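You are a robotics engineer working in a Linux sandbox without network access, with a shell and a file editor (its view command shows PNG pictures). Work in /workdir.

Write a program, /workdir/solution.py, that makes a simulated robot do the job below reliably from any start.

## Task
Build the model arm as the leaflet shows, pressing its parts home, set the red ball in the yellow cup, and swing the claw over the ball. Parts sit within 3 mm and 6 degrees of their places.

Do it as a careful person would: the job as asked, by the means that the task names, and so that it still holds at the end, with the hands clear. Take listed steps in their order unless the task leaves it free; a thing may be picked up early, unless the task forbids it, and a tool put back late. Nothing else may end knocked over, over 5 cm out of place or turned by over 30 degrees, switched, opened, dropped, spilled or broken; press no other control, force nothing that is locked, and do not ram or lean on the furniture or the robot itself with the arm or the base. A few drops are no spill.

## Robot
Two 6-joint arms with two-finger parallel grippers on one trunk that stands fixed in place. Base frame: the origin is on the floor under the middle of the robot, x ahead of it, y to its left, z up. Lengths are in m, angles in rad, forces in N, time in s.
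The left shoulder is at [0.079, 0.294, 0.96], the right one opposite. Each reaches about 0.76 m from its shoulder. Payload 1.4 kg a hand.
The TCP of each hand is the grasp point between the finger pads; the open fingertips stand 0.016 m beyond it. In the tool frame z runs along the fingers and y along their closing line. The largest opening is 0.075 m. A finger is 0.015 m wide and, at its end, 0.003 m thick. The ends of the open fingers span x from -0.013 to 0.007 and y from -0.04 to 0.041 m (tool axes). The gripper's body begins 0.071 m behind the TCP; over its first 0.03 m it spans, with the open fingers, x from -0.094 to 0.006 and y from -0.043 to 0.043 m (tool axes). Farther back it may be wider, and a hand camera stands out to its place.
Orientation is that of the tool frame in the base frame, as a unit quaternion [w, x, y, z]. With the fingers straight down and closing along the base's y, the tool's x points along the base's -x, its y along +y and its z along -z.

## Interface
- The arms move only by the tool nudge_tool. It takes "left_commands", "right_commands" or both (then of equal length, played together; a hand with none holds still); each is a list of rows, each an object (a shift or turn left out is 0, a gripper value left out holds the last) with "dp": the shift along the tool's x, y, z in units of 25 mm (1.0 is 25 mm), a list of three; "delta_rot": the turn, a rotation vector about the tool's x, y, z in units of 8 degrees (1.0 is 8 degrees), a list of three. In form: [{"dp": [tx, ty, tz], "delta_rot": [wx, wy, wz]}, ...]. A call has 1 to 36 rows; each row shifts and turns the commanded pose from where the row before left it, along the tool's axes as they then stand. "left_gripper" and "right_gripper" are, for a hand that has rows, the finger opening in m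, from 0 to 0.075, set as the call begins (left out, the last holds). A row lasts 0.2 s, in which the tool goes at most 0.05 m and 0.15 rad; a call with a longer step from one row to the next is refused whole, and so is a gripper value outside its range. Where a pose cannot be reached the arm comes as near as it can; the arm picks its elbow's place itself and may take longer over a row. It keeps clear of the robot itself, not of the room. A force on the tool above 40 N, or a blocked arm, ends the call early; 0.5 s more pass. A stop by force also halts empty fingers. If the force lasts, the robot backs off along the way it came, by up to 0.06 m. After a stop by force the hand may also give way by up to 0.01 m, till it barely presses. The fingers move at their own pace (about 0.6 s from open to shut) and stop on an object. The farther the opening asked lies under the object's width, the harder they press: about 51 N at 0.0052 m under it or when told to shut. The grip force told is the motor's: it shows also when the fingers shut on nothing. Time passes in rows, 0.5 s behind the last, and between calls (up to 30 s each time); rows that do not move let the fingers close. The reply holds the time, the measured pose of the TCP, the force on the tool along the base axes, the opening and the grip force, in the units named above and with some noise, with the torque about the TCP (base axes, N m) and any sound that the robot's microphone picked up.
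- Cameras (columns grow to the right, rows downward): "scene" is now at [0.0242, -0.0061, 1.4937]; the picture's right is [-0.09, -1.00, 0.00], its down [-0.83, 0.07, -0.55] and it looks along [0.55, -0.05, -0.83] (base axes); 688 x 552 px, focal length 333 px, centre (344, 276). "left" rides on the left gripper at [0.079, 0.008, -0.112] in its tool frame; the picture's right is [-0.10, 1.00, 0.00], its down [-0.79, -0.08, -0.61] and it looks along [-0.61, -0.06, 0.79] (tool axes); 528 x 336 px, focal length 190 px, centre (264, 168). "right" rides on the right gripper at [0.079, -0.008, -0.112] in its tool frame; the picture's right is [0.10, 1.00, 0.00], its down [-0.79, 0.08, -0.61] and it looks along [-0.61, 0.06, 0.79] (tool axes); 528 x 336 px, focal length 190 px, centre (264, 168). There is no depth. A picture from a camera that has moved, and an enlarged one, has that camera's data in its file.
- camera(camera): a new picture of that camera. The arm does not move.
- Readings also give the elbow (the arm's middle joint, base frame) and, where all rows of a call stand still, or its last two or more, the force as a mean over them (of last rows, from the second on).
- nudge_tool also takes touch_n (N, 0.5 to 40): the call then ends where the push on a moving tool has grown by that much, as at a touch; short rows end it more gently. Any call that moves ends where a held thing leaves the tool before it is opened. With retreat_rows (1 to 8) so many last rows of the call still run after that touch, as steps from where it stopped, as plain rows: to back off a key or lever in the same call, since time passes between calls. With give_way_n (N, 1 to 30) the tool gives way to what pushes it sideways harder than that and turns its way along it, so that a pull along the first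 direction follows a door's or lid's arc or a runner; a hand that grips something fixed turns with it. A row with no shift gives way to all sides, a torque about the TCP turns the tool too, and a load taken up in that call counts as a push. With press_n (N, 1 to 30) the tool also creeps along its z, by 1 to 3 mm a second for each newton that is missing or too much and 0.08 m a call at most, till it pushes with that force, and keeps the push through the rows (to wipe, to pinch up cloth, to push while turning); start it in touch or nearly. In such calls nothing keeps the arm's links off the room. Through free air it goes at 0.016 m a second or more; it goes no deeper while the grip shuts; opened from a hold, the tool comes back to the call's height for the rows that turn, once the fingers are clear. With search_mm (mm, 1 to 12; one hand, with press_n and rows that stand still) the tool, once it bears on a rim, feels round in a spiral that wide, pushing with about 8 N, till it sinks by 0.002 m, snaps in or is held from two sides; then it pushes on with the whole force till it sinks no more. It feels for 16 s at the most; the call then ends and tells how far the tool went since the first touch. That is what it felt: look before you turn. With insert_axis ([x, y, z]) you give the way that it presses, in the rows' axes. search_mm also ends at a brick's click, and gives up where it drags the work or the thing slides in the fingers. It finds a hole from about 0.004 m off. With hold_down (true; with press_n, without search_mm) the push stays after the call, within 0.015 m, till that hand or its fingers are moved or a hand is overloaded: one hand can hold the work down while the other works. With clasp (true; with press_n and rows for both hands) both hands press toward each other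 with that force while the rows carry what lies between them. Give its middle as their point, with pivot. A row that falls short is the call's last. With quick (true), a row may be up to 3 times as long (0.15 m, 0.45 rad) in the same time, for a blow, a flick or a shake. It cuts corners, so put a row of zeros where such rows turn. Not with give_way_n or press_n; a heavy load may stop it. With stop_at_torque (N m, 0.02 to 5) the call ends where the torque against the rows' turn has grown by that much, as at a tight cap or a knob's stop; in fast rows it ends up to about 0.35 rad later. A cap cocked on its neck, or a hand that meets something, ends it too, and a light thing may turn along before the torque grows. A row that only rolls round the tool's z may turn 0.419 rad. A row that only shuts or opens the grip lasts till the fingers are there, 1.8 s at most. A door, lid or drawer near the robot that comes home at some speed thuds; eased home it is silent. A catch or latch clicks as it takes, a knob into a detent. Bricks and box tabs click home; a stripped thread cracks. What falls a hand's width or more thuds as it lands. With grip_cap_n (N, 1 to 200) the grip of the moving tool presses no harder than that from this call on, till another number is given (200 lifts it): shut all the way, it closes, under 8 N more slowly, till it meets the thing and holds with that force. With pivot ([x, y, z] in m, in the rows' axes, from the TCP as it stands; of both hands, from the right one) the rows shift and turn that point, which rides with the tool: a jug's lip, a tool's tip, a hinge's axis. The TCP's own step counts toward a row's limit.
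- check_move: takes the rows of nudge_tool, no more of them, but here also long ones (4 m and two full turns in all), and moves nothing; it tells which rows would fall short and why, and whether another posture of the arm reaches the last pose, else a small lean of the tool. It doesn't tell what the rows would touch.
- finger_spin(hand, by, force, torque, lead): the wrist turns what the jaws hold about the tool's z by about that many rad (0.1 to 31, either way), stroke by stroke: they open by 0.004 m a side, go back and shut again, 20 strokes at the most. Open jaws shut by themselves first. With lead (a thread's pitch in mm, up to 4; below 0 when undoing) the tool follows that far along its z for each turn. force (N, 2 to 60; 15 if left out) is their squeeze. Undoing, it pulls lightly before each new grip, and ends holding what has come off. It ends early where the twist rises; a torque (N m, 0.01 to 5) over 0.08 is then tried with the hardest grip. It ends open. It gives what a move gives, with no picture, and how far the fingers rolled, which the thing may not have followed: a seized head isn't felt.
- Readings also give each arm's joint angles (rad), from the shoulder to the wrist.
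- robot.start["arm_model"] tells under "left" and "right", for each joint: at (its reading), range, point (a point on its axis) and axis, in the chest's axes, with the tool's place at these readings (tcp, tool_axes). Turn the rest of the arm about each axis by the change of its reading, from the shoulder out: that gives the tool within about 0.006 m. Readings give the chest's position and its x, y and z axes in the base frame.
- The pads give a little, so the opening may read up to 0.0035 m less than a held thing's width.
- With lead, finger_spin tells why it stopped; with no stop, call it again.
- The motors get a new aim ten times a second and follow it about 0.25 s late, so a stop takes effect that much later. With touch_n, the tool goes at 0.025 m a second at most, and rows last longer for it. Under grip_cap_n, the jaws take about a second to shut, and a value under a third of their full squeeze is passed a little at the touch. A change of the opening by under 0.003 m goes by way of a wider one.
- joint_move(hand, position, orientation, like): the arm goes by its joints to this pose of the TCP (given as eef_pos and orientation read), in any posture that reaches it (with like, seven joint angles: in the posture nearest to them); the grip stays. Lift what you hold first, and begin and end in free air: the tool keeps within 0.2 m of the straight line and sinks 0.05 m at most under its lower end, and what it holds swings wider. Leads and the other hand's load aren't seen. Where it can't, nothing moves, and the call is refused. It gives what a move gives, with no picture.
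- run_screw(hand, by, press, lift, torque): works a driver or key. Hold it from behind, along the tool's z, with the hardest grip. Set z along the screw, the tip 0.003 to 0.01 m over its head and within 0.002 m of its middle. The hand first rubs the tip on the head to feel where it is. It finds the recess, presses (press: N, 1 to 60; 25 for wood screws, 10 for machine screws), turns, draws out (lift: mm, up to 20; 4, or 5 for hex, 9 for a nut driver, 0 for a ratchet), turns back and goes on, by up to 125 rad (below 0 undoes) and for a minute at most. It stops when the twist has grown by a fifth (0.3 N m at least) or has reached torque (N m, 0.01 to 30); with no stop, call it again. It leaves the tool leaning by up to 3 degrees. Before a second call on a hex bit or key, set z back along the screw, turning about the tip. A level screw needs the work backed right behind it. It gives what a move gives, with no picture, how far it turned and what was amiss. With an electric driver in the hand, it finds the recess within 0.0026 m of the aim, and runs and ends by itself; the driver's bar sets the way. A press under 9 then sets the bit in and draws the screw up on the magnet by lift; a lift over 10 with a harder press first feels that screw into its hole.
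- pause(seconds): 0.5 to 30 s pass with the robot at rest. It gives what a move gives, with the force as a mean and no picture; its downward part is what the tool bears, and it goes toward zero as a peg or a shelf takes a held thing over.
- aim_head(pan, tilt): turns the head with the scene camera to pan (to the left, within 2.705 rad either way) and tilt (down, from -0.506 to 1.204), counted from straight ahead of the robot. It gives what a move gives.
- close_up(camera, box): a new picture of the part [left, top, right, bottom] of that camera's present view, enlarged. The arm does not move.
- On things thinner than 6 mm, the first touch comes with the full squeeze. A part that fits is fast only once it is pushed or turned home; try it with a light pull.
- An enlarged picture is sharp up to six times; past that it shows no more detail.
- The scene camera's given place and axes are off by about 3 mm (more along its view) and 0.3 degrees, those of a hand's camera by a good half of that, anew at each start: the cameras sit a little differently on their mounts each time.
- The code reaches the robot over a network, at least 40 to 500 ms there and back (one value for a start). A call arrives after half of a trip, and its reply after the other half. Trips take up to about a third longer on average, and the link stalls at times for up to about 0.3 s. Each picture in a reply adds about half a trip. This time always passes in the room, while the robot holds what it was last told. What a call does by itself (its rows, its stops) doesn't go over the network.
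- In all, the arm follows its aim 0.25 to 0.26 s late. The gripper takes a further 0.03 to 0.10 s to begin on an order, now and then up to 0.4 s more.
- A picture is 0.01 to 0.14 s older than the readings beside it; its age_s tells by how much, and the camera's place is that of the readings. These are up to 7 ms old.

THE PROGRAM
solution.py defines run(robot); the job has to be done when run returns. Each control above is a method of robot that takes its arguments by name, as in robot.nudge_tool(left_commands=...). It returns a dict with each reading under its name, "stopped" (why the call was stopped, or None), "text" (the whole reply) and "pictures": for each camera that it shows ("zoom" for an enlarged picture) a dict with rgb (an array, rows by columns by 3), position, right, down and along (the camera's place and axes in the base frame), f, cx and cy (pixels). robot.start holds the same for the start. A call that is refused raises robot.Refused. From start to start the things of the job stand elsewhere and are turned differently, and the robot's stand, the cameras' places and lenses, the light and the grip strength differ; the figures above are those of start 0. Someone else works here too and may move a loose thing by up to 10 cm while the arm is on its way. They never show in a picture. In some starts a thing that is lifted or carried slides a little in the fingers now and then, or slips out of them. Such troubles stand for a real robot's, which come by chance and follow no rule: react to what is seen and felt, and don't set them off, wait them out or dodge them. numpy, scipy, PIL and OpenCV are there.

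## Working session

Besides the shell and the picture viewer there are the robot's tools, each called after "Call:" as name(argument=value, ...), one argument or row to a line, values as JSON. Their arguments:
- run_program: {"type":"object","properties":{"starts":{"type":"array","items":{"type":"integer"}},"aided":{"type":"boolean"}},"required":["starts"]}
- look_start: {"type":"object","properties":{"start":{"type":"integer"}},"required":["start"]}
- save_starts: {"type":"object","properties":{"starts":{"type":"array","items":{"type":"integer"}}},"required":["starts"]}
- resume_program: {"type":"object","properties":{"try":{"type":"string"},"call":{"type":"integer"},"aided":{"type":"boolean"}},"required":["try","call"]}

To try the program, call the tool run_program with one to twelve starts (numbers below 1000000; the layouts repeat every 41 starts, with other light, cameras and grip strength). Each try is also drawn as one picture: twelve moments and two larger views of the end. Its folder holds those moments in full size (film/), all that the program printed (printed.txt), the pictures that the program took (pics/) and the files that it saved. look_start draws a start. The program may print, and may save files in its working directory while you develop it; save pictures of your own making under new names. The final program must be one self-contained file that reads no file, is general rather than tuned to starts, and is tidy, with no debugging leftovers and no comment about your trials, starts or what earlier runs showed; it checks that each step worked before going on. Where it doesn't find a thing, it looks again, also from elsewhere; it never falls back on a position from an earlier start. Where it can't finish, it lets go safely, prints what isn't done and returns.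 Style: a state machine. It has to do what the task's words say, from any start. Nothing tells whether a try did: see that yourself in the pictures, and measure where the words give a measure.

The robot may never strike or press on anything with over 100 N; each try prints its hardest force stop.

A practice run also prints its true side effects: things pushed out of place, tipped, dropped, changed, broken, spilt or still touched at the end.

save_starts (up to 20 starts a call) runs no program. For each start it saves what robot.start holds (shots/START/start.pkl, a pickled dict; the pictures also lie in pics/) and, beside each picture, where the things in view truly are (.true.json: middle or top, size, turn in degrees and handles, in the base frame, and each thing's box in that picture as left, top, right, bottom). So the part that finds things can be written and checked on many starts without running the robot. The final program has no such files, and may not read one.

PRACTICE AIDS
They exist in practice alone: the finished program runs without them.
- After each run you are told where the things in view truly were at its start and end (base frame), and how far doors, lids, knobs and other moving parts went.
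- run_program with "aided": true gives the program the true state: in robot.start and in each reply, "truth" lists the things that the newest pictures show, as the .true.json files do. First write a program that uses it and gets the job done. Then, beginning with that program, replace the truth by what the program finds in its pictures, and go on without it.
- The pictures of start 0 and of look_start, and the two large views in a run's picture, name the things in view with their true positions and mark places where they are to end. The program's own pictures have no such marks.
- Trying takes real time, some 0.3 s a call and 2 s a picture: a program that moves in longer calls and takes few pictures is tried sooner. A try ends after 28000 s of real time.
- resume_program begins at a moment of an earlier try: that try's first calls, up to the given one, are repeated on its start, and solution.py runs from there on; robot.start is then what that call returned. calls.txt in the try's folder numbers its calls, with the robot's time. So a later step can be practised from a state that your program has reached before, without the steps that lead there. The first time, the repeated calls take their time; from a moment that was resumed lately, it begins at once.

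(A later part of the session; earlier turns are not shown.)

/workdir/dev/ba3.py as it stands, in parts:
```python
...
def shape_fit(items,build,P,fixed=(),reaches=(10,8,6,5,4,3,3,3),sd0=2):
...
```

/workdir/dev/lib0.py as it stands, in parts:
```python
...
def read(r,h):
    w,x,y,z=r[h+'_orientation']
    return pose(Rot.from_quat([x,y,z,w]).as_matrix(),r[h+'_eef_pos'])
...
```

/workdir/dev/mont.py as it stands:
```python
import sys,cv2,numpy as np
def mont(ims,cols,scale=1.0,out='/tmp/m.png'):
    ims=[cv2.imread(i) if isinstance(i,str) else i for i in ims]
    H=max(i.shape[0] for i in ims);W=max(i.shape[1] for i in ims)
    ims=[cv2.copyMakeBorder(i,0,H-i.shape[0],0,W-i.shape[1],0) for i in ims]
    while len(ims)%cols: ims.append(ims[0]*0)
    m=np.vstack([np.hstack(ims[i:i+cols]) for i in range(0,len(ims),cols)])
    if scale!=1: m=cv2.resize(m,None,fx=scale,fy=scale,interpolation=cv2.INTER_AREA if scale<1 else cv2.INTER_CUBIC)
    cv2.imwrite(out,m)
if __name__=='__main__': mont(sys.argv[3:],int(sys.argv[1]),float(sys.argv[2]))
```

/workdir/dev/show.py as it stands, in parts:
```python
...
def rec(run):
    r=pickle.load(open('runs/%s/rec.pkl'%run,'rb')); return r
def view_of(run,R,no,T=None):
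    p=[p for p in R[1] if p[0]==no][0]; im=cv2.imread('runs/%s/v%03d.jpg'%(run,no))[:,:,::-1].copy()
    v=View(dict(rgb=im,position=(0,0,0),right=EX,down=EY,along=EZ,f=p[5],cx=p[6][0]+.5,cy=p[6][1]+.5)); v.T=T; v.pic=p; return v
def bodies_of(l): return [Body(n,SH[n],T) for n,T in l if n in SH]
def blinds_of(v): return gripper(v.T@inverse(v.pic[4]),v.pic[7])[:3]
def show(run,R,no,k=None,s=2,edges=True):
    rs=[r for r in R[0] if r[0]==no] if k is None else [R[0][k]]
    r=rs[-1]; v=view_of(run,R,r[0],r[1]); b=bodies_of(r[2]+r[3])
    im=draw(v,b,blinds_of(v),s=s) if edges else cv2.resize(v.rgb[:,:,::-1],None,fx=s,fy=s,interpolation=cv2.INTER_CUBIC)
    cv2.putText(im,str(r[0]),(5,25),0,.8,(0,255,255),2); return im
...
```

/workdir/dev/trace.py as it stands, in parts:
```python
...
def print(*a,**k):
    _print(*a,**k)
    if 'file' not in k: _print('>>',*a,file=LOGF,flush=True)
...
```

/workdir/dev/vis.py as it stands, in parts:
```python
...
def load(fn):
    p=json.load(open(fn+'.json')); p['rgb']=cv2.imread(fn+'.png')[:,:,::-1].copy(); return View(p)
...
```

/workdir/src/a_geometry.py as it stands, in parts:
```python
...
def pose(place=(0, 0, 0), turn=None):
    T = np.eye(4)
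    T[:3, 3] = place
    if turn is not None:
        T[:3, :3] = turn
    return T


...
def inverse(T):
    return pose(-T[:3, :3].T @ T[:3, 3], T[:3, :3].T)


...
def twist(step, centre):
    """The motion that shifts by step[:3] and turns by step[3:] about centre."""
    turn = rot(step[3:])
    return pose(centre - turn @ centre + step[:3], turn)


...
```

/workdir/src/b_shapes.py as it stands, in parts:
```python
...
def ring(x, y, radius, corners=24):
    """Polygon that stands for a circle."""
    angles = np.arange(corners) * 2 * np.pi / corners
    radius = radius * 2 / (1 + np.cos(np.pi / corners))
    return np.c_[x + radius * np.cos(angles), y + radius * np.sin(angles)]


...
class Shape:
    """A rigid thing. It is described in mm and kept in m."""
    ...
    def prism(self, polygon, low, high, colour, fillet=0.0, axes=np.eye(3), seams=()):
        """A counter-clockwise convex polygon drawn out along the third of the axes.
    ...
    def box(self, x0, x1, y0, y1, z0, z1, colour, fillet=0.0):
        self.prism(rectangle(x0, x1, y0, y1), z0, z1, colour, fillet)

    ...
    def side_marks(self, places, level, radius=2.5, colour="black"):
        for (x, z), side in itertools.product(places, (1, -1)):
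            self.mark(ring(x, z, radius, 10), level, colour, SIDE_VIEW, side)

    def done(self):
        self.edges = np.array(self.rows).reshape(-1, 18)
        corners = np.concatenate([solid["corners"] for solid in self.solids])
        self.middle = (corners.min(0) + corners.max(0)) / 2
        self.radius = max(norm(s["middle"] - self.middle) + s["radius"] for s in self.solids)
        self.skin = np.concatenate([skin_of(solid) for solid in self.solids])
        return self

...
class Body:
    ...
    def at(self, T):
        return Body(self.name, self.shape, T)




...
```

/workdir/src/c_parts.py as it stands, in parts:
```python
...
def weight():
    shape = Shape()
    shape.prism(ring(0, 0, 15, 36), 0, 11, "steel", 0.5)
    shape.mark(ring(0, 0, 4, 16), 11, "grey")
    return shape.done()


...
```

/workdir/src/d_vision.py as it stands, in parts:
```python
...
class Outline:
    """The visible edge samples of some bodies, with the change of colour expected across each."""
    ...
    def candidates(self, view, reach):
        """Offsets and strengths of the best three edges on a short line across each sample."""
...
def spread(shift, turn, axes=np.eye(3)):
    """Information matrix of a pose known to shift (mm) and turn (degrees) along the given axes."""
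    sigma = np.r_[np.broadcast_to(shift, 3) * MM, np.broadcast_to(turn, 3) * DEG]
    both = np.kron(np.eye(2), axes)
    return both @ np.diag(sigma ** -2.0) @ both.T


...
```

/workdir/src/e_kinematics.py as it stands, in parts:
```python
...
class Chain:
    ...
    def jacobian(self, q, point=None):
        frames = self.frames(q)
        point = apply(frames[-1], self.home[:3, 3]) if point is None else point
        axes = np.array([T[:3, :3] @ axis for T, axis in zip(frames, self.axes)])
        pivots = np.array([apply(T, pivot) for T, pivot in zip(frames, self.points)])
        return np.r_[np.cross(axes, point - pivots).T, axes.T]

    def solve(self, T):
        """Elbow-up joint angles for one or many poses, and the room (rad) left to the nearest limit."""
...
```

```bash
cd /workdir && sed -n 891,1120p runs/016_start8/log.txt | awk '/find_load|fitted/{n++; if(n>2){next}} !/find_load|fitted/{n=0} {print}' | cut -c1-190; cat dev/show.py
```

```text
== 693 call 475 PICK weight R(364,59,-0)t10/g48 c1.0 route 1.3
   712 r travel<pick<pick n25 at [351.   65.1 873.5] miss [0.9 -1.4 -3.7 | -0.3 -0.3 0.0] w48.5 F [-3.4, -6.6, -1.9] 
     fit#113/400 find_self 15 [4.7 -1.5 1.0 | -0.2 -0.7 0.0] m0.82 n258
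     fit#113/401 find_part weight [-0.1 0.1 -0.2 | 0.0 0.1 -0.5] m0.90 n70
   715 r go<pick<pick n7 at [362.2  62.4 791.4] miss [-2.5 -1.4 -1.2 | -0.3 0.2 0.2] w48.5 F [-0.1, 0.5, 2.4] 
     fit#114/402 find_self 15 [1.2 0.2 0.8 | 0.1 -0.1 0.1] m0.73 n242
     fit#114/403 find_part weight [-0.3 0.2 -0.2 | 0.3 0.0 -0.2] m0.69 n100
     fit#114/404 find_part weight [-0.3 0.1 -0.2 | 0.3 0.0 -0.2] m0.69 n100
   717 r trim<pick<pick n2 at [359.5  57.7 790.7] miss [0.0 3.2 -1.0 | 0.2 0.2 0.2] w48.5 F [-2.3, -4.7, -0.7] 
   718 r trim<pick<pick n2 at [359.1  61.7 790.9] miss [0.4 -0.9 -0.6 | -0.0 0.4 -0.1] w48.5 F [0.1, 0.0, 0.6] 
   720 r go<pick<pick n5 at [360.   58.9 759. ] miss [2.3 1.1 1.4 | 0.3 -0.3 -0.4] w48.5 F [-0.5, 1.5, 1.6] 
     fit#115/405 find_self 15 [0.7 -0.4 0.4 | -0.2 -0.2 0.0] m0.74 n221
     fit#115/406 find_part weight [-0.1 0.2 -0.5 | -0.0 -0.0 -0.1] m0.66 n107
     fit#115/407 find_part weight [-0.1 0.2 -0.5 | -0.0 -0.0 -0.1] m0.65 n107
   721 r trim<pick<pick n2 at [361.6  57.9 759.8] miss [0.7 2.2 -0.3 | -0.1 -0.2 -0.1] w48.5 F [-1.5, -2.3, -0.8] 
   722 r trim<pick<pick n2 at [363.8  60.4 760.5] miss [-1.5 -0.4 -0.7 | -0.1 0.4 0.1] w48.5 F [1.4, 2.5, -1.0] 
   724 r trim<pick<pick n2 at [362.4  59.3 759.6] miss [-0.2 0.7 0.3 | -0.1 -0.2 0.2] w48.5 F [1.0, 1.0, -1.7] 
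   725 r shut_on<pick<pick n1 at [361.6  59.  759.5]  w29.1 F [0.3, 0.2, -0.1] 
   727 r pick<pick n8 at [361.3  57.8 798.8] miss [0.3 1.4 2.6 | 0.4 -0.1 -0.1] w29.1 F [-0.7, -0.9, -3.4] 
     fit#116/408 find_load weight [0.7 -1.8 -0.6 | -0.7 -0.9 -0.1] m0.58 n99
     fit#116/409 find_load weight [0.6 -1.8 -0.6 | -0.7 -1.0 -0.1] m0.58 n99
== 727 call 490 MOUNT weight R(441,-160,148)t9/g48 c0.3 route 0.3
   733 r travel<hover<fit_part n9 at [ 441.6 -158.   980.1] miss [-0.6 1.1 -0.1 | 0.0 0.2 -0.0] w29.1 F [0.7, 0.4, -3.0] 
     fit#117/472 find_load weight [0.7 -0.9 0.4 | 3.0 2.1 -0.0] m0.57 n95
     fit#117/473 find_load weight [0.6 -0.4 -6.3 | 15.5 12.5 -0.2] m0.61 n78
     fit#117/497 find_self 5 [-0.7 0.2 0.0 | -0.2 0.2 0.2] m0.87 n760
     fit#117/498 find_model 4 [0.0 -0.0 -0.0 | 0.0 -0.0 3.1] m0.60 n198
     fit#117/499 find_seat boom [1.1 -1.0 0.2 | 0.0 0.1 -0.3] m0.66 n89
    seat: part is off [-1.3 6.7 66.6 | 13.8 10.2 -0.2] swing 60.7 grip [3.7 -1.5 4.2 | 0.2 15.7 0.3]
   737 r go<align<fit_part n8 at [ 437.2 -156.2  946.7] miss [2.8 -0.7 1.1 | 0.2 -0.8 -0.5] w29.1 F [0.3, -0.4, 1.8] 
     fit#118/500 find_load weight [-0.8 -0.3 0.8 | 0.6 0.9 -0.1] m0.34 n74
     fit#118/501 find_load weight [2.5 -3.8 3.6 | 14.7 12.9 0.0] m0.47 n67
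     fit#118/564 find_self 5 [-0.0 -0.0 0.4 | -0.2 0.1 0.1] m0.90 n767
     fit#118/565 find_model 4 [0.0 -0.0 0.0 | 0.0 -0.0 -6.5] m0.76 n132
     fit#118/566 find_seat boom [-0.5 -0.7 -0.0 | -0.0 0.0 0.1] m0.59 n43
    seat: part is off [-4.5 2.4 36.1 | 15.2 12.8 -0.0] swing 54.2 grip [6.8 -2.0 -0.7 | -0.6 35.2 0.2]
   743 r go<align<fit_part n9 at [ 439.3 -150.   942. ] miss [-0.8 -1.4 0.7 | -0.2 0.0 0.2] w29.1 F [-1.2, -0.5, 1.1] 
     fit#119/567 find_load weight [-0.1 0.5 0.7 | -0.4 -0.2 -0.0] m0.64 n66
     fit#119/568 find_self 5 [0.4 -0.5 1.0 | -0.1 0.2 0.1] m0.93 n519
     fit#119/569 find_model 4 [0.0 -0.0 0.0 | 0.0 0.0 -0.4] m0.38 n52
     fit#119/570 find_seat boom [0.4 -0.8 0.8 | -0.0 -0.0 0.2] m0.39 n23
    seat: part is off [0.7 4.5 33.1 | 0.5 -1.0 0.0] swing 53.8 grip [6.3 -1.8 -1.5 | -0.6 34.8 0.2]
   744 r line_up<align<fit_part n2 at [ 436.4 -153.3  940.4] miss [3.0 1.1 -0.2 | 0.4 -0.5 -0.2] w29.1 F [-3.2, -2.2, -1.9] 
   746 r line_up<align<fit_part n2 at [ 439.6 -151.6  940.1] miss [-0.2 -0.7 0.2 | -0.2 0.0 -0.0] w29.1 F [-1.9, 0.0, -1.8] 
   747 r line_up<align<fit_part n2 at [ 439.9 -152.7  940.8] miss [-0.5 0.5 -0.4 | 0.0 0.1 -0.1] w29.1 F [0.0, 0.3, -1.4] 
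   748 r line_up<align<fit_part n2 at [ 439.4 -153.4  941.4] miss [0.0 1.2 -0.8 | 0.2 0.1 0.2] w29.1 F [-0.1, -1.2, -2.1] 
     fit#120/571 find_load weight [-0.1 -0.1 0.6 | 0.6 0.6 -0.1] m0.65 n68
     fit#120/572 find_self 5 [-0.5 -1.4 0.9 | -0.3 0.1 -0.0] m0.97 n497
     fit#120/573 find_model 4 [0.0 -0.0 0.0 | 0.0 0.0 -0.5] m0.37 n50
     fit#120/574 find_seat boom [0.5 -0.4 0.9 | -0.1 -0.1 0.3] m0.40 n25
    seat: part is off [1.0 1.7 32.5 | 1.1 0.0 -0.0] swing 53.2 grip [6.3 -1.9 -2.1 | -0.7 35.6 0.2]
   750 r line_up<align<fit_part n2 at [ 437.8 -152.9  942. ] miss [2.1 1.4 -0.1 | 0.2 -0.3 -0.2] w29.1 F [-2.6, -4.5, -1.4] 
   751 r line_up<align<fit_part n2 at [ 438.  -151.5  942.5] miss [1.8 0.1 -0.2 | 0.2 -0.2 0.3] w29.1 F [-1.3, -1.3, -0.4] 
   752 r line_up<align<fit_part n2 at [ 441.3 -150.   942.7] miss [-1.5 -1.5 -0.3 | -0.2 0.2 -0.4] w29.1 F [-1.1, 0.5, -1.0] 
   753 r line_up<align<fit_part n2 at [ 439.2 -152.5  942.8] miss [0.6 1.0 -0.2 | 0.3 -0.2 0.1] w29.1 F [-1.6, -1.3, -1.4] 
     fit#121/575 find_load weight [0.2 -0.2 -0.0 | 0.8 0.6 -0.0] m0.67 n72
     fit#121/576 find_self 5 [0.2 -0.2 0.1 | -0.0 0.1 0.0] m0.94 n507
     fit#121/577 find_model 4 [0.0 -0.0 0.0 | 0.0 0.0 0.9] m0.51 n51
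     fit#121/578 find_seat boom [0.3 -0.4 1.0 | -0.1 -0.1 0.3] m0.55 n31
    seat: part is off [0.7 1.4 34.7 | 1.2 0.2 -0.0] swing 54.1 grip [6.5 -1.9 -2.0 | -0.7 36.6 0.3]
   754 r line_up<align<fit_part n2 at [ 437.8 -154.   944.7] miss [1.6 2.6 -0.2 | -0.1 -0.1 0.2] w29.1 F [-1.9, -2.5, -1.1] 
   756 r line_up<align<fit_part n2 at [ 440.7 -151.8  946.6] miss [-1.5 0.2 -4.6 | -0.0 0.6 -0.1] w29.1 F [-1.3, -1.4, 0.1] 
   757 r line_up<align<fit_part n2 at [ 438.8 -152.3  939.6] miss [0.4 0.7 2.3 | 0.3 -0.2 0.0] w29.1 F [-1.6, -3.9, 0.8] 
   758 r line_up<align<fit_part n2 at [ 439.8 -151.5  938.9] miss [-0.6 -0.3 0.4 | -0.2 0.1 0.2] w29.1 F [1.1, 1.6, -0.3] 
   759 r push_home<fit_part<mount n2 at [ 439.4 -151.   935.3] miss [0.1 -0.8 -1.9 | 0.1 0.1 -0.3] w29.1 F [-1.7, -2.5, 2.0] 
   760 r press<_pr<push_home n2 at [ 439.6 -151.   935.1] miss [-0.6 -0.7 -4.9 | 0.3 0.3 -0.2] w29.1 F [-2.2, 4.1, 5.3] 
      press 0 N part-point [ 0.8  0.7 27.8]
   761 r press<_pr<push_home n2 at [ 439.8 -151.4  935.8] miss [-0.8 -0.3 -5.7 | 0.6 0.5 -0.2] w29.1 F [-1.1, 3.6, 7.6] 
      press 2 N part-point [ 1.   0.3 28.5]
   762 r press<_pr<push_home n2 at [ 439.4 -151.2  935.5] miss [-0.4 -0.5 -4.7 | 0.9 0.7 -0.3] w29.1 F [-2.8, 3.2, 9.9] 
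      press 4 N part-point [ 0.7  0.4 28.2]
     fit#122/579 find_load weight [-0.1 -0.1 0.8 | 1.0 1.0 0.0] m0.66 n75
     fit#122/580 find_self 5 [0.5 -0.2 0.7 | -0.0 -0.1 -0.1] m0.94 n502
     fit#122/581 find_model 4 [0.0 -0.0 0.0 | 0.0 -0.0 -0.5] m0.55 n45
     fit#122/582 find_seat boom [0.2 -0.6 0.8 | -0.0 -0.1 0.3] m0.28 n25
!! Trouble: the boom does not show where it was
>> Trouble: the boom does not show where it was.
== 762 call 515 RECOVER  
   765 r go<withdraw<recover n6 at [ 440.4 -149.4  966.2] miss [-0.5 0.2 3.1 | -0.1 -0.7 -0.0] w29.1 F [0.1, -0.9, -3.6] 
== 765 call 516 SURVEY  
   771 r travel<park<survey n26 at [ 184.5 -600.9  969.4] miss [4.5 -3.4 4.4 | -1.0 -2.1 -1.1] w29.1 F [-3.0, 3.2, -2.5] 
  world leaf(671,65,131) boar(487,178,32) ball(624,-363,26) gree(468,31,20) weig(367,241,5) jaw(387,-29,10) jaw(653,-205,10) missing [] swing 57.4
== 771 call 527 MOUNT weight R(441,-159,148)t48/g48 c0.3 route 0.3
exec(open('dev/vis.py').read())
SH={k:v.shape for k,v in KINDS.items()}
def rec(run):
    r=pickle.load(open('runs/%s/rec.pkl'%run,'rb')); return r
def view_of(run,R,no,T=None):
    p=[p for p in R[1] if p[0]==no][0]; im=cv2.imread('runs/%s/v%03d.jpg'%(run,no))[:,:,::-1].copy()
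    v=View(dict(rgb=im,position=(0,0,0),right=EX,down=EY,along=EZ,f=p[5],cx=p[6][0]+.5,cy=p[6][1]+.5)); v.T=T; v.pic=p; return v
def bodies_of(l): return [Body(n,SH[n],T) for n,T in l if n in SH]
def blinds_of(v): return gripper(v.T@inverse(v.pic[4]),v.pic[7])[:3]
def show(run,R,no,k=None,s=2,edges=True):
    rs=[r for r in R[0] if r[0]==no] if k is None else [R[0][k]]
    r=rs[-1]; v=view_of(run,R,r[0],r[1]); b=bodies_of(r[2]+r[3])
    im=draw(v,b,blinds_of(v),s=s) if edges else cv2.resize(v.rgb[:,:,::-1],None,fx=s,fy=s,interpolation=cv2.INTER_CUBIC)
    cv2.putText(im,str(r[0]),(5,25),0,.8,(0,255,255),2); return im
if __name__=='__main__':
    run=sys.argv[1]; R=rec(run); s=float(os.environ.get('S',1.5)); ims=[]
    for a in sys.argv[2:]:
        e=not a.endswith('r'); a=a.rstrip('r'); ims.append(show(run,R,None,int(a[1:]),s,e) if a[0]=='/' else show(run,R,int(a),None,s,e))
    n=int(os.environ.get('C',2))
    while len(ims)%n: ims.append(ims[0]*0)
    cv2.imwrite('/tmp/m.png',np.vstack([np.hstack(ims[i:i+n]) for i in range(0,len(ims),n)]))
```

```bash
cd /workdir && S=1.3 python3 dev/show.py 016_start8 /408 /472 118r 122r 119r 130r
```

```text
(no output)
```

View /tmp/m.png

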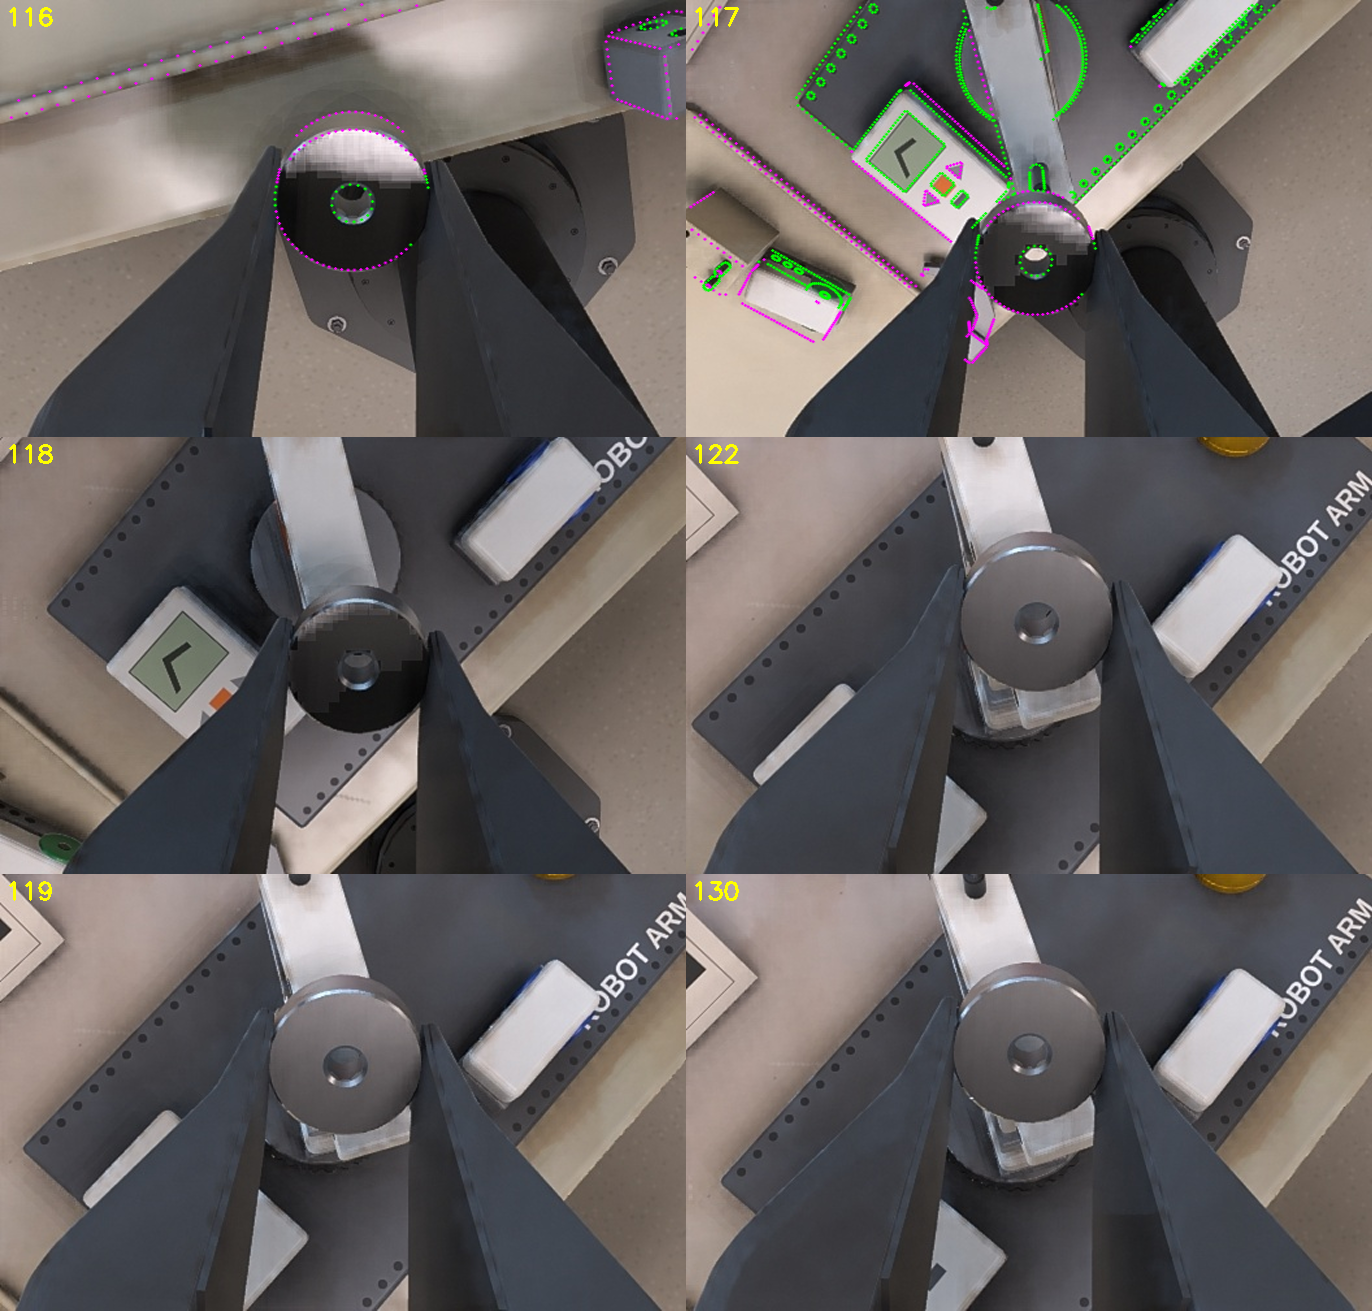

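```bash
cd /workdir && cat dev/ba3.py dev/vis.py; python3 - <<'P'
import json
for s in (3,):
    for t in json.load(open(f'shots/{s}/pics/000_scene.true.json')) if isinstance(json.load(open(f'shots/{s}/pics/000_scene.true.json')),list) else json.load(open(f'shots/{s}/pics/000_scene.true.json')).get('things',[]):
        print(t)
P
ls shots/3 shots/3/pics
```

```text
# generic shape fit: items=[(view,[Body..],others,prior)], build(P)->Shape for bodies named `name`
def shape_fit(items,build,P,fixed=(),reaches=(10,8,6,5,4,3,3,3),sd0=2):
    keys=[k for k in P if k not in fixed]; P0=dict(P); nk=len(keys); N=nk+6*len(items); T0=[it[1].T.copy() for it in items]
    for reach in reaches:
        S=build(P); D=[build({**P,k:P[k]+1e-3}) for k in keys]; H=np.zeros((N,N)); g=np.zeros(N); tot=good=ss=0
        for i,(vs,b,oth,I) in enumerate(items):
            b.shape=S; a=slice(nk+6*i,nk+6*i+6)
            for v in vs:
                o=Outline(v,[b],oth,most=3000)
                if not len(o): continue
                off,st=o.candidates(v,reach); bel=st*np.exp(-.5*(off/max(reach/2.5,1))**2); bel*=(o.weight/(bel.sum(1)+.2))[:,None]
                J=np.zeros((len(o),N)); Jb=o.jacobian(v,b.T[:3,3]); J[:,a]=Jb; eye=apply(inverse(b.T),v.eye); p0=S.contour(eye)[1]
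                for ki,d in enumerate(D):
                    p1=d.contour(eye)[1]
                    if len(p1)==len(p0):
                        d=((p1-p0)[o.row]@b.T[:3,:3].T)/1e-3
                        if np.abs(d).max()<.05: J[:,ki]=(Jb[:,:3]*d).sum(1)
                w=bel.sum(1); H+=(J.T*w)@J/2; g+=J.T@(bel*off).sum(1)/2; tot+=o.weight.sum(); good+=w.sum(); ss+=(bel*off**2).sum()
            H[a,a]+=I; g[a]-=I@gap(T0[i],b.T)
        for ki,k in enumerate(keys): H[ki,ki]+=1/sd0**2; g[ki]-=(P[k]-P0[k])/sd0**2
        x=np.linalg.solve(H,g)
        for ki,k in enumerate(keys): P[k]+=x[ki]
        for i,it in enumerate(items): it[1].T=twist(x[nk+6*i:][:6],it[1].T[:3,3])@it[1].T
        print(round(good/tot,3),round(np.sqrt(ss/good),2),end='; ')
    sd=np.sqrt(np.diag(np.linalg.inv(H))); print(); print(' '.join('%s=%.1f%s'%(k,P[k],'?' if sd[i]>.3 else '') for i,k in enumerate(keys)))
    for it in items: it[1].shape=build(P)
import sys,json,pickle,glob,os,time
for f in sorted(glob.glob('/workdir/src/[a-y]_*.py')): exec(compile(open(f).read(),f,'exec'))
sys.path.insert(0,'/workdir/dev')
from mont import mont
np.set_printoptions(precision=2,suppress=True,linewidth=200)
def load(fn):
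    p=json.load(open(fn+'.json')); p['rgb']=cv2.imread(fn+'.png')[:,:,::-1].copy(); return View(p)
def draw(v,bodies,others=(),s=2,crop=None,im=None):
    o=Outline(v,bodies,others,most=4000)
    im=cv2.resize(v.rgb[:,:,::-1],None,fx=s,fy=s,interpolation=cv2.INTER_CUBIC if s>=1 else cv2.INTER_AREA)
    for p,sg in zip(o.pixels,o.signed): cv2.circle(im,tuple(np.round(((p+.5)*s-.5)*16).astype(int)),14,(0,255,0) if sg else (255,0,255),-1,cv2.LINE_AA,4)
    if crop and len(o):
        a=np.maximum((o.pixels.min(0)-crop)*s,0).astype(int); b=((o.pixels.max(0)+crop)*s).astype(int); im=im[a[1]:b[1],a[0]:b[0]]
    return im
def sil(v,bodies,im,s=1):
    W,H=v.size; g=np.stack(np.meshgrid(np.arange(W),np.arange(H)),-1).reshape(-1,2).astype(float)
    o=v.cast(bodies,g)[2].reshape(H,W)
    for i in range(len(bodies)):
        for c in cv2.findContours((o==i).astype(np.uint8),cv2.RETR_LIST,1)[0]: cv2.polylines(im,[((c+.5)*s).astype(np.int32)],True,(0,255,255),1)
    return im
def mosaic(run):
    vs=[load(f[:-4]) for f in sorted(glob.glob(run+'/pics/*zoom.png'))[:8]]
    c=np.max([v.centre for v in vs],0); off=[np.rint(c-v.centre).astype(int) for v in vs]
    size=np.max(off,0)+vs[0].size; im=np.zeros((size[1],size[0],3),np.uint8)
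    for v,o in zip(vs,off): im[o[1]:o[1]+v.size[1],o[0]:o[0]+v.size[0]]=v.rgb
    v=vs[0]; v.rgb=im; v.centre=c; v.size=size; return v
def truth(run):
    seen={}
    for tr in pickle.load(open(run+'/truth.pkl','rb')):
        for t in tr:
            if 'key' not in t['name']: seen[(t['name'],tuple(t['centre']))]=t
    return list(seen.values())
def rd(r,h):
    from scipy.spatial.transform import Rotation
    w,x,y,z=r[h+'_orientation']; return pose(r[h+'_eef_pos'],Rotation.from_quat([x,y,z,w]).as_matrix())
RUNS=[1,2,3,4,5,6,8,9,10,14,15,16]
def tiles(run): return [load(f[:-4]) for f in sorted(glob.glob(run+'/pics/*zoom.png'))[:8]]
def world(s):
    w=World(); w.floor,l,m,c=pickle.load(open('/workdir/dev/world%d.pkl'%s,'rb')); w.loose=[Body(n,KINDS[n].shape,T) for n,T in l]; w.model={n:Body(n,KINDS[n].shape,T) for n,T in m.items()}
    for k in c: sh=Shape(); sh.hull(k/MM,'black'); w.clutter.append(Body('clutter',sh.done(),np.eye(4)))
    return w
{'name': 'arm base', 'centre': [0.397, -0.301, 0.753], 'size': [0.3, 0.16, 0.026], 'yaw': -88.0, 'tilt': 0, 'foot_top_z': [0.74, 0.766], 'box': [340, 203, 477, 291]}
{'name': 'counterweight', 'centre': [0.349, 0.01, 0.75], 'size': [0.03, 0.029, 0.011], 'yaw': 15.0, 'tilt': 0, 'foot_top_z': [0.745, 0.756], 'box': [281, 288, 295, 302]}
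{'name': 'claw jaw', 'centre': [0.452, -0.072, 0.779], 'size': [0.024, 0.046, 0.067], 'yaw': -90.0, 'tilt': 2, 'foot_top_z': [0.745, 0.814], 'box': [305, 232, 317, 247]}
{'name': 'counterweight', 'centre': [0.258, 0.045, 0.745], 'size': [0.03, 0.029, 0.011], 'yaw': 39.0, 'tilt': 0, 'foot_top_z': [0.74, 0.751], 'box': [275, 329, 289, 344]}
{'name': 'claw jaw', 'centre': [0.439, -0.021, 0.756], 'size': [0.024, 0.046, 0.067], 'yaw': -174.0, 'tilt': 89, 'foot_top_z': [0.739, 0.772], 'box': [278, 249, 309, 265]}
{'name': 'red ball', 'centre': [0.404, -0.518, 0.766], 'size': [0.052, 0.052, 0.052], 'yaw': -89.0, 'tilt': 27, 'foot_top_z': [0.727, 0.805], 'box': [476, 207, 498, 228]}
{'name': 'arm controller', 'centre': [0.425, 0.23, 0.761], 'size': [0.048, 0.076, 0.032], 'yaw': -90.0, 'tilt': 0, 'foot_top_z': [0.745, 0.777], 'box': [171, 274, 200, 309]}
{'name': 'blue-hub motor', 'centre': [0.456, 0.142, 0.761], 'size': [0.06, 0.028, 0.032], 'yaw': -90.0, 'tilt': 0, 'foot_top_z': [0.745, 0.777], 'box': [208, 258, 238, 279]}
{'name': 'ball cup', 'centre': [0.336, -0.077, 0.755], 'size': [0.04, 0.04, 0.02], 'yaw': -17.0, 'tilt': 0, 'foot_top_z': [0.745, 0.765], 'box': [317, 279, 335, 298]}
{'name': 'orange-hub motor', 'centre': [0.407, 0.135, 0.766], 'size': [0.06, 0.028, 0.042], 'yaw': -81.0, 'tilt': 0, 'foot_top_z': [0.745, 0.787], 'box': [213, 273, 244, 298]}
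{'name': 'slanted strut', 'centre': [0.458, 0.047, 0.787], 'size': [0.065, 0.024, 0.085], 'yaw': -90.0, 'tilt': 0, 'foot_top_z': [0.745, 0.83], 'box': [250, 237, 272, 267]}
{'name': 'boom', 'centre': [0.326, 0.152, 0.767], 'size': [0.214, 0.044, 0.044], 'yaw': -90.0, 'tilt': 0, 'foot_top_z': [0.745, 0.789], 'box': [176, 298, 277, 339]}
{'name': 'green-hub motor', 'centre': [0.276, -0.287, 0.756], 'size': [0.06, 0.028, 0.032], 'yaw': -99.0, 'tilt': 0, 'foot_top_z': [0.74, 0.772], 'box': [406, 278, 436, 297]}
{'name': 'arm parts board', 'centre': [0.39, 0.08, 0.774], 'size': [0.39, 0.2, 0.068], 'yaw': -90.0, 'tilt': 0, 'foot_top_z': [0.74, 0.808], 'box': [166, 234, 347, 352]}
{'name': 'turntable', 'centre': [0.395, -0.256, 0.766], 'moves': 'turns', 'axis': [0.0, 0.0, -1.0], 'pivot': [0.395, -0.256, 0.756], 'now': 0.0, 'shut_open': [0.0, 100.0], 'box': [376, 234, 406, 261]}
{'name': 'arm leaflet', 'centre': [0.595, -0.032, 0.873], 'size': [0.42, 0.193, 0.265], 'yaw': -90.0, 'tilt': 0, 'foot_top_z': [0.74, 1.005], 'box': [200, 89, 371, 260]}
shots/3:
pics
start.pkl

shots/3/pics:
000_left.json
000_left.png
000_left.true.json
000_right.json
000_right.png
000_right.true.json
000_scene.json
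000_scene.png
000_scene.true.json
```

```bash
cd /workdir && cat > /tmp/bf.py <<'P'
exec(open('dev/show.py').read().split("if __name__")[0]); exec(open('dev/ba3.py').read())
def build(P):
    s=Shape(); h=P['h']
    s.box(P['x0'],P['x1'],-P['w'],P['w'],0,h,'white',P['fil'])
    s.box(P['x1'],P['x2'],-P['hw'],P['hw'],P['hb'],P['hh'],'orange',0.8)
    s.side_marks([(x,P['mz']) for x in range(-58,120,10) if abs(x)>13],P['w'])
    def peg(x,y,z,top,r): s.prism(ring(x,y,r,12),z-1.5,top,'black',P['pf'])
    peg(P['pin'],0,h,P['pt'],P['pr']); peg(P['p1'],0,h,P['qt'],P['pr']); peg(P['p2'],0,h,P['qt'],P['pr'])
    for x,y in itertools.product((P['j1'],P['j2']),(-P['jy'],P['jy'])): peg(x,y,P['hh'],P['jt'],P['jr'])
    return s.done()
items=[]
for run in ('016_start3','016_start8'):
    R=rec(run); last={}
    for r in R[0]:
        if len(r[2])==1 and r[2][0][0]=='boom': last[r[0]]=r
    nos=sorted(last); nos=nos[:14]+nos[14::12]
    print(run,nos)
    for no in nos:
        r=last[no]; v=view_of(run,R,no,r[1]); items.append(([v],bodies_of(r[2])[0],bodies_of(r[3])+blinds_of(v),spread(3,2)))
P=dict(h=15.6,x0=-66,x1=122,x2=148,w=10,hw=22,hb=0,hh=15.6,mz=7.8,pin=-50,pt=44,pr=2.5,p1=8,p2=32,qt=25.6,j1=129,j2=141,jy=13,jt=25.6,jr=2.25,fil=.6,pf=1.5)
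shape_fit(items,build,P,fixed=('x0','x2'),reaches=(5,4,3,3,3))
P
time python3 /tmp/bf.py
```

```text
016_start3 [62, 63, 64, 65, 66, 67, 68, 69, 70, 71, 72, 73, 74, 75, 76, 92, 109, 121, 133, 145, 157, 169, 181, 193, 205, 222, 234, 251, 263, 275, 297, 309, 321, 333, 345, 357, 369, 381, 393]
016_start8 [96, 97, 98, 99, 100, 101, 102, 103, 104, 105, 106, 107, 108, 109, 110, 126, 138, 150, 162, 174, 186, 198, 210, 222, 234, 246, 258, 270, 282, 294, 306, 318, 330, 342, 354]
0.805 1.11; 0.803 0.76; 0.788 0.59; 0.79 0.58; 0.783 0.59; 
h=14.8 x1=121.4 w=10.0 hw=21.5 hb=-0.6 hh=14.6 mz=7.2 pin=-49.7 pt=44.3? pr=2.8 p1=9.0? p2=32.3? qt=25.6? j1=131.3? j2=141.6? jy=13.1? jt=25.4? jr=1.2? fil=0.5 pf=3.7?
real	0m42.072s
user	0m55.416s
sys	0m0.459s
```

```bash
cd /workdir && cat > dev/ba4.py <<'P'
# seat offsets of all mounted parts, camera pose and tower angle free per picture
exec(open('dev/show.py').read().split("if __name__")[0])
def items_of(run,every=1):
    R=rec(run); last={}; seen={}
    for r in R[0]:
        if r[2][0][0]=='turntable': last[r[0]]=r
    out=[]
    for no in sorted(last):
        r=last[no]; key=len(r[2])*10+sum(n in('cup','controller','blue') for n,_ in r[3][-6:]); seen[key]=seen.get(key,0)+1
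        if seen[key]>6 and seen[key]%every: continue
        v=view_of(run,R,no,r[1]); tw=bodies_of(r[2]); oth=bodies_of(r[3]); bi=[i for i,b in enumerate(oth) if b.name=='base'][0]
        T=v.T@inverse(v.pic[4]); fixed=[b for b in oth[bi:] if b.name in('base','cup','blue','controller') and abs(b.T[2,3]-oth[bi].T[2,3])<.0141]
        out.append((v,fixed,tw,[b for b in oth if b not in fixed]+blinds_of(v)))
    return out
items=sum((items_of(r,12) for r in sys.argv[1:]),[]); print(len(items))
def label(bs):
    c={}; o=[]
    for b in bs: c[b.name]=c.get(b.name,0)+1; o.append(b.name+str(c[b.name]))
    return o
names=sorted({n for it in items for n in label(it[1]+it[2])}-{'base1'}); nk=3*len(names); X=np.zeros(nk)
for reach in (6,4,3,3,3):
    N=nk+7*len(items); H=np.zeros((N,N)); g=np.zeros(N); tot={}; 
    for i,(v,fixed,tw,oth) in enumerate(items):
        bs=fixed+tw; lab=label(bs); ax=tw[0].T[:3,3]
        moved=[b.at(b.T@pose(X[3*names.index(l):][:3])) if l!='base1' else b for b,l in zip(bs,lab)]
        o=Outline(v,moved,oth,most=3000)
        if not len(o): continue
        off,st=o.candidates(v,reach); bel=st*np.exp(-.5*(off/max(reach/2.5,1))**2); bel*=(o.weight/(bel.sum(1)+.2))[:,None]
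        Jb=o.jacobian(v,ax); J=np.zeros((len(o),nk+7)); J[:,nk:nk+6]=Jb; J[:,nk+6]=Jb[:,5]*(o.body>=len(fixed))
        for k,(b,l) in enumerate(zip(bs,lab)):
            m=o.body==k; t=tot.setdefault(l,[0,0]); t[0]+=bel[m].sum(); t[1]+=o.weight[m].sum()
            if l!='base1': J[m,3*names.index(l):3*names.index(l)+3]=Jb[m,:3]@b.T[:3,:3]
        idx=np.r_[np.arange(nk),nk+7*i+np.arange(7)]; w=bel.sum(1)
        H[np.ix_(idx,idx)]+=(J.T*w)@J/2; g[idx]+=J.T@(bel*off).sum(1)/2
    H+=np.diag(np.r_[np.full(nk,1/.002**2),np.tile([1/.003**2]*3+[1/.02**2]*4,len(items))])
    x=np.linalg.solve(H,g); X+=x[:nk]
    for i,(v,fixed,tw,oth) in enumerate(items):
        s=x[nk+7*i:][:7]; ax=tw[0].T[:3,3].copy()
        for b in tw: b.T=twist(np.r_[0,0,0,0,0,s[6]],ax)@b.T
        M=inverse(twist(s[:6],ax)); v.T=M@v.T
        for b in oth[-3:]: b.T=M@b.T
sd=np.sqrt(np.diag(np.linalg.inv(H)))
for k,n in enumerate(names): print(n,X[3*k:3*k+3]*1000,sd[3*k:3*k+3]*1000,'match %.2f'%(tot[n][0]/(tot[n][1]+1e-9)))
P
time python3 dev/ba4.py 016_start3 016_start8; python3 dev/ba4.py 016_start3; python3 dev/ba4.py 016_start8
```

```text
157
boom1 [ 0.2  -0.09  1.34] [0.07 0.05 0.07] match 0.74
controller1 [-0.31 -0.01  0.05] [0.02 0.03 0.05] match 0.81
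cup1 [ 0.57  0.05 -0.12] [0.05 0.05 0.05] match 0.79
green1 [1.11 0.03 0.34] [0.12 0.11 0.19] match 0.51
jaw1 [0.79 0.29 1.49] [0.1  0.09 0.19] match 0.73
jaw2 [-0.68  0.32  1.47] [0.19 0.22 0.29] match 0.69
orange1 [-0.01  0.12  0.25] [0.04 0.03 0.06] match 0.71
strut1 [0.28 0.04 0.24] [0.05 0.04 0.1 ] match 0.73
turntable1 [ 0.08  0.11 -0.1 ] [0.02 0.02 0.02] match 0.76
weight1 [0.36 0.05 1.79] [0.08 0.07 0.13] match 0.69
weight2 [-0.32  0.22  1.88] [0.18 0.16 0.4 ] match 0.78
98
boom1 [0.44 0.15 1.14] [0.08 0.07 0.08] match 0.75
controller1 [-0.26  0.1   0.07] [0.03 0.04 0.06] match 0.81
cup1 [ 0.58  0.08 -0.14] [0.05 0.05 0.05] match 0.79
green1 [1.3  0.29 0.3 ] [0.12 0.12 0.19] match 0.51
jaw1 [1.02 0.59 1.25] [0.1  0.1  0.19] match 0.75
jaw2 [-0.89  0.09  1.31] [0.19 0.22 0.29] match 0.69
orange1 [0.1  0.23 0.18] [0.04 0.04 0.08] match 0.72
strut1 [0.43 0.21 0.1 ] [0.06 0.05 0.11] match 0.74
turntable1 [ 0.17  0.17 -0.17] [0.03 0.03 0.03] match 0.76
weight1 [0.58 0.3  1.66] [0.09 0.08 0.13] match 0.69
weight2 [-0.1   0.49  1.72] [0.18 0.16 0.4 ] match 0.78
59
boom1 [-1.66 -0.48  3.57] [0.22 0.09 0.27] match 0.71
controller1 [-0.37 -0.41  0.23] [0.04 0.07 0.08] match 0.81
orange1 [-0.46 -0.04  0.56] [0.17 0.06 0.16] match 0.68
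strut1 [-0.15 -0.39  0.54] [0.28 0.09 0.26] match 0.65
turntable1 [-0.03  0.04 -0.06] [0.04 0.04 0.04] match 0.77
real	0m31.512s
user	0m44.767s
sys	0m0.461s
```

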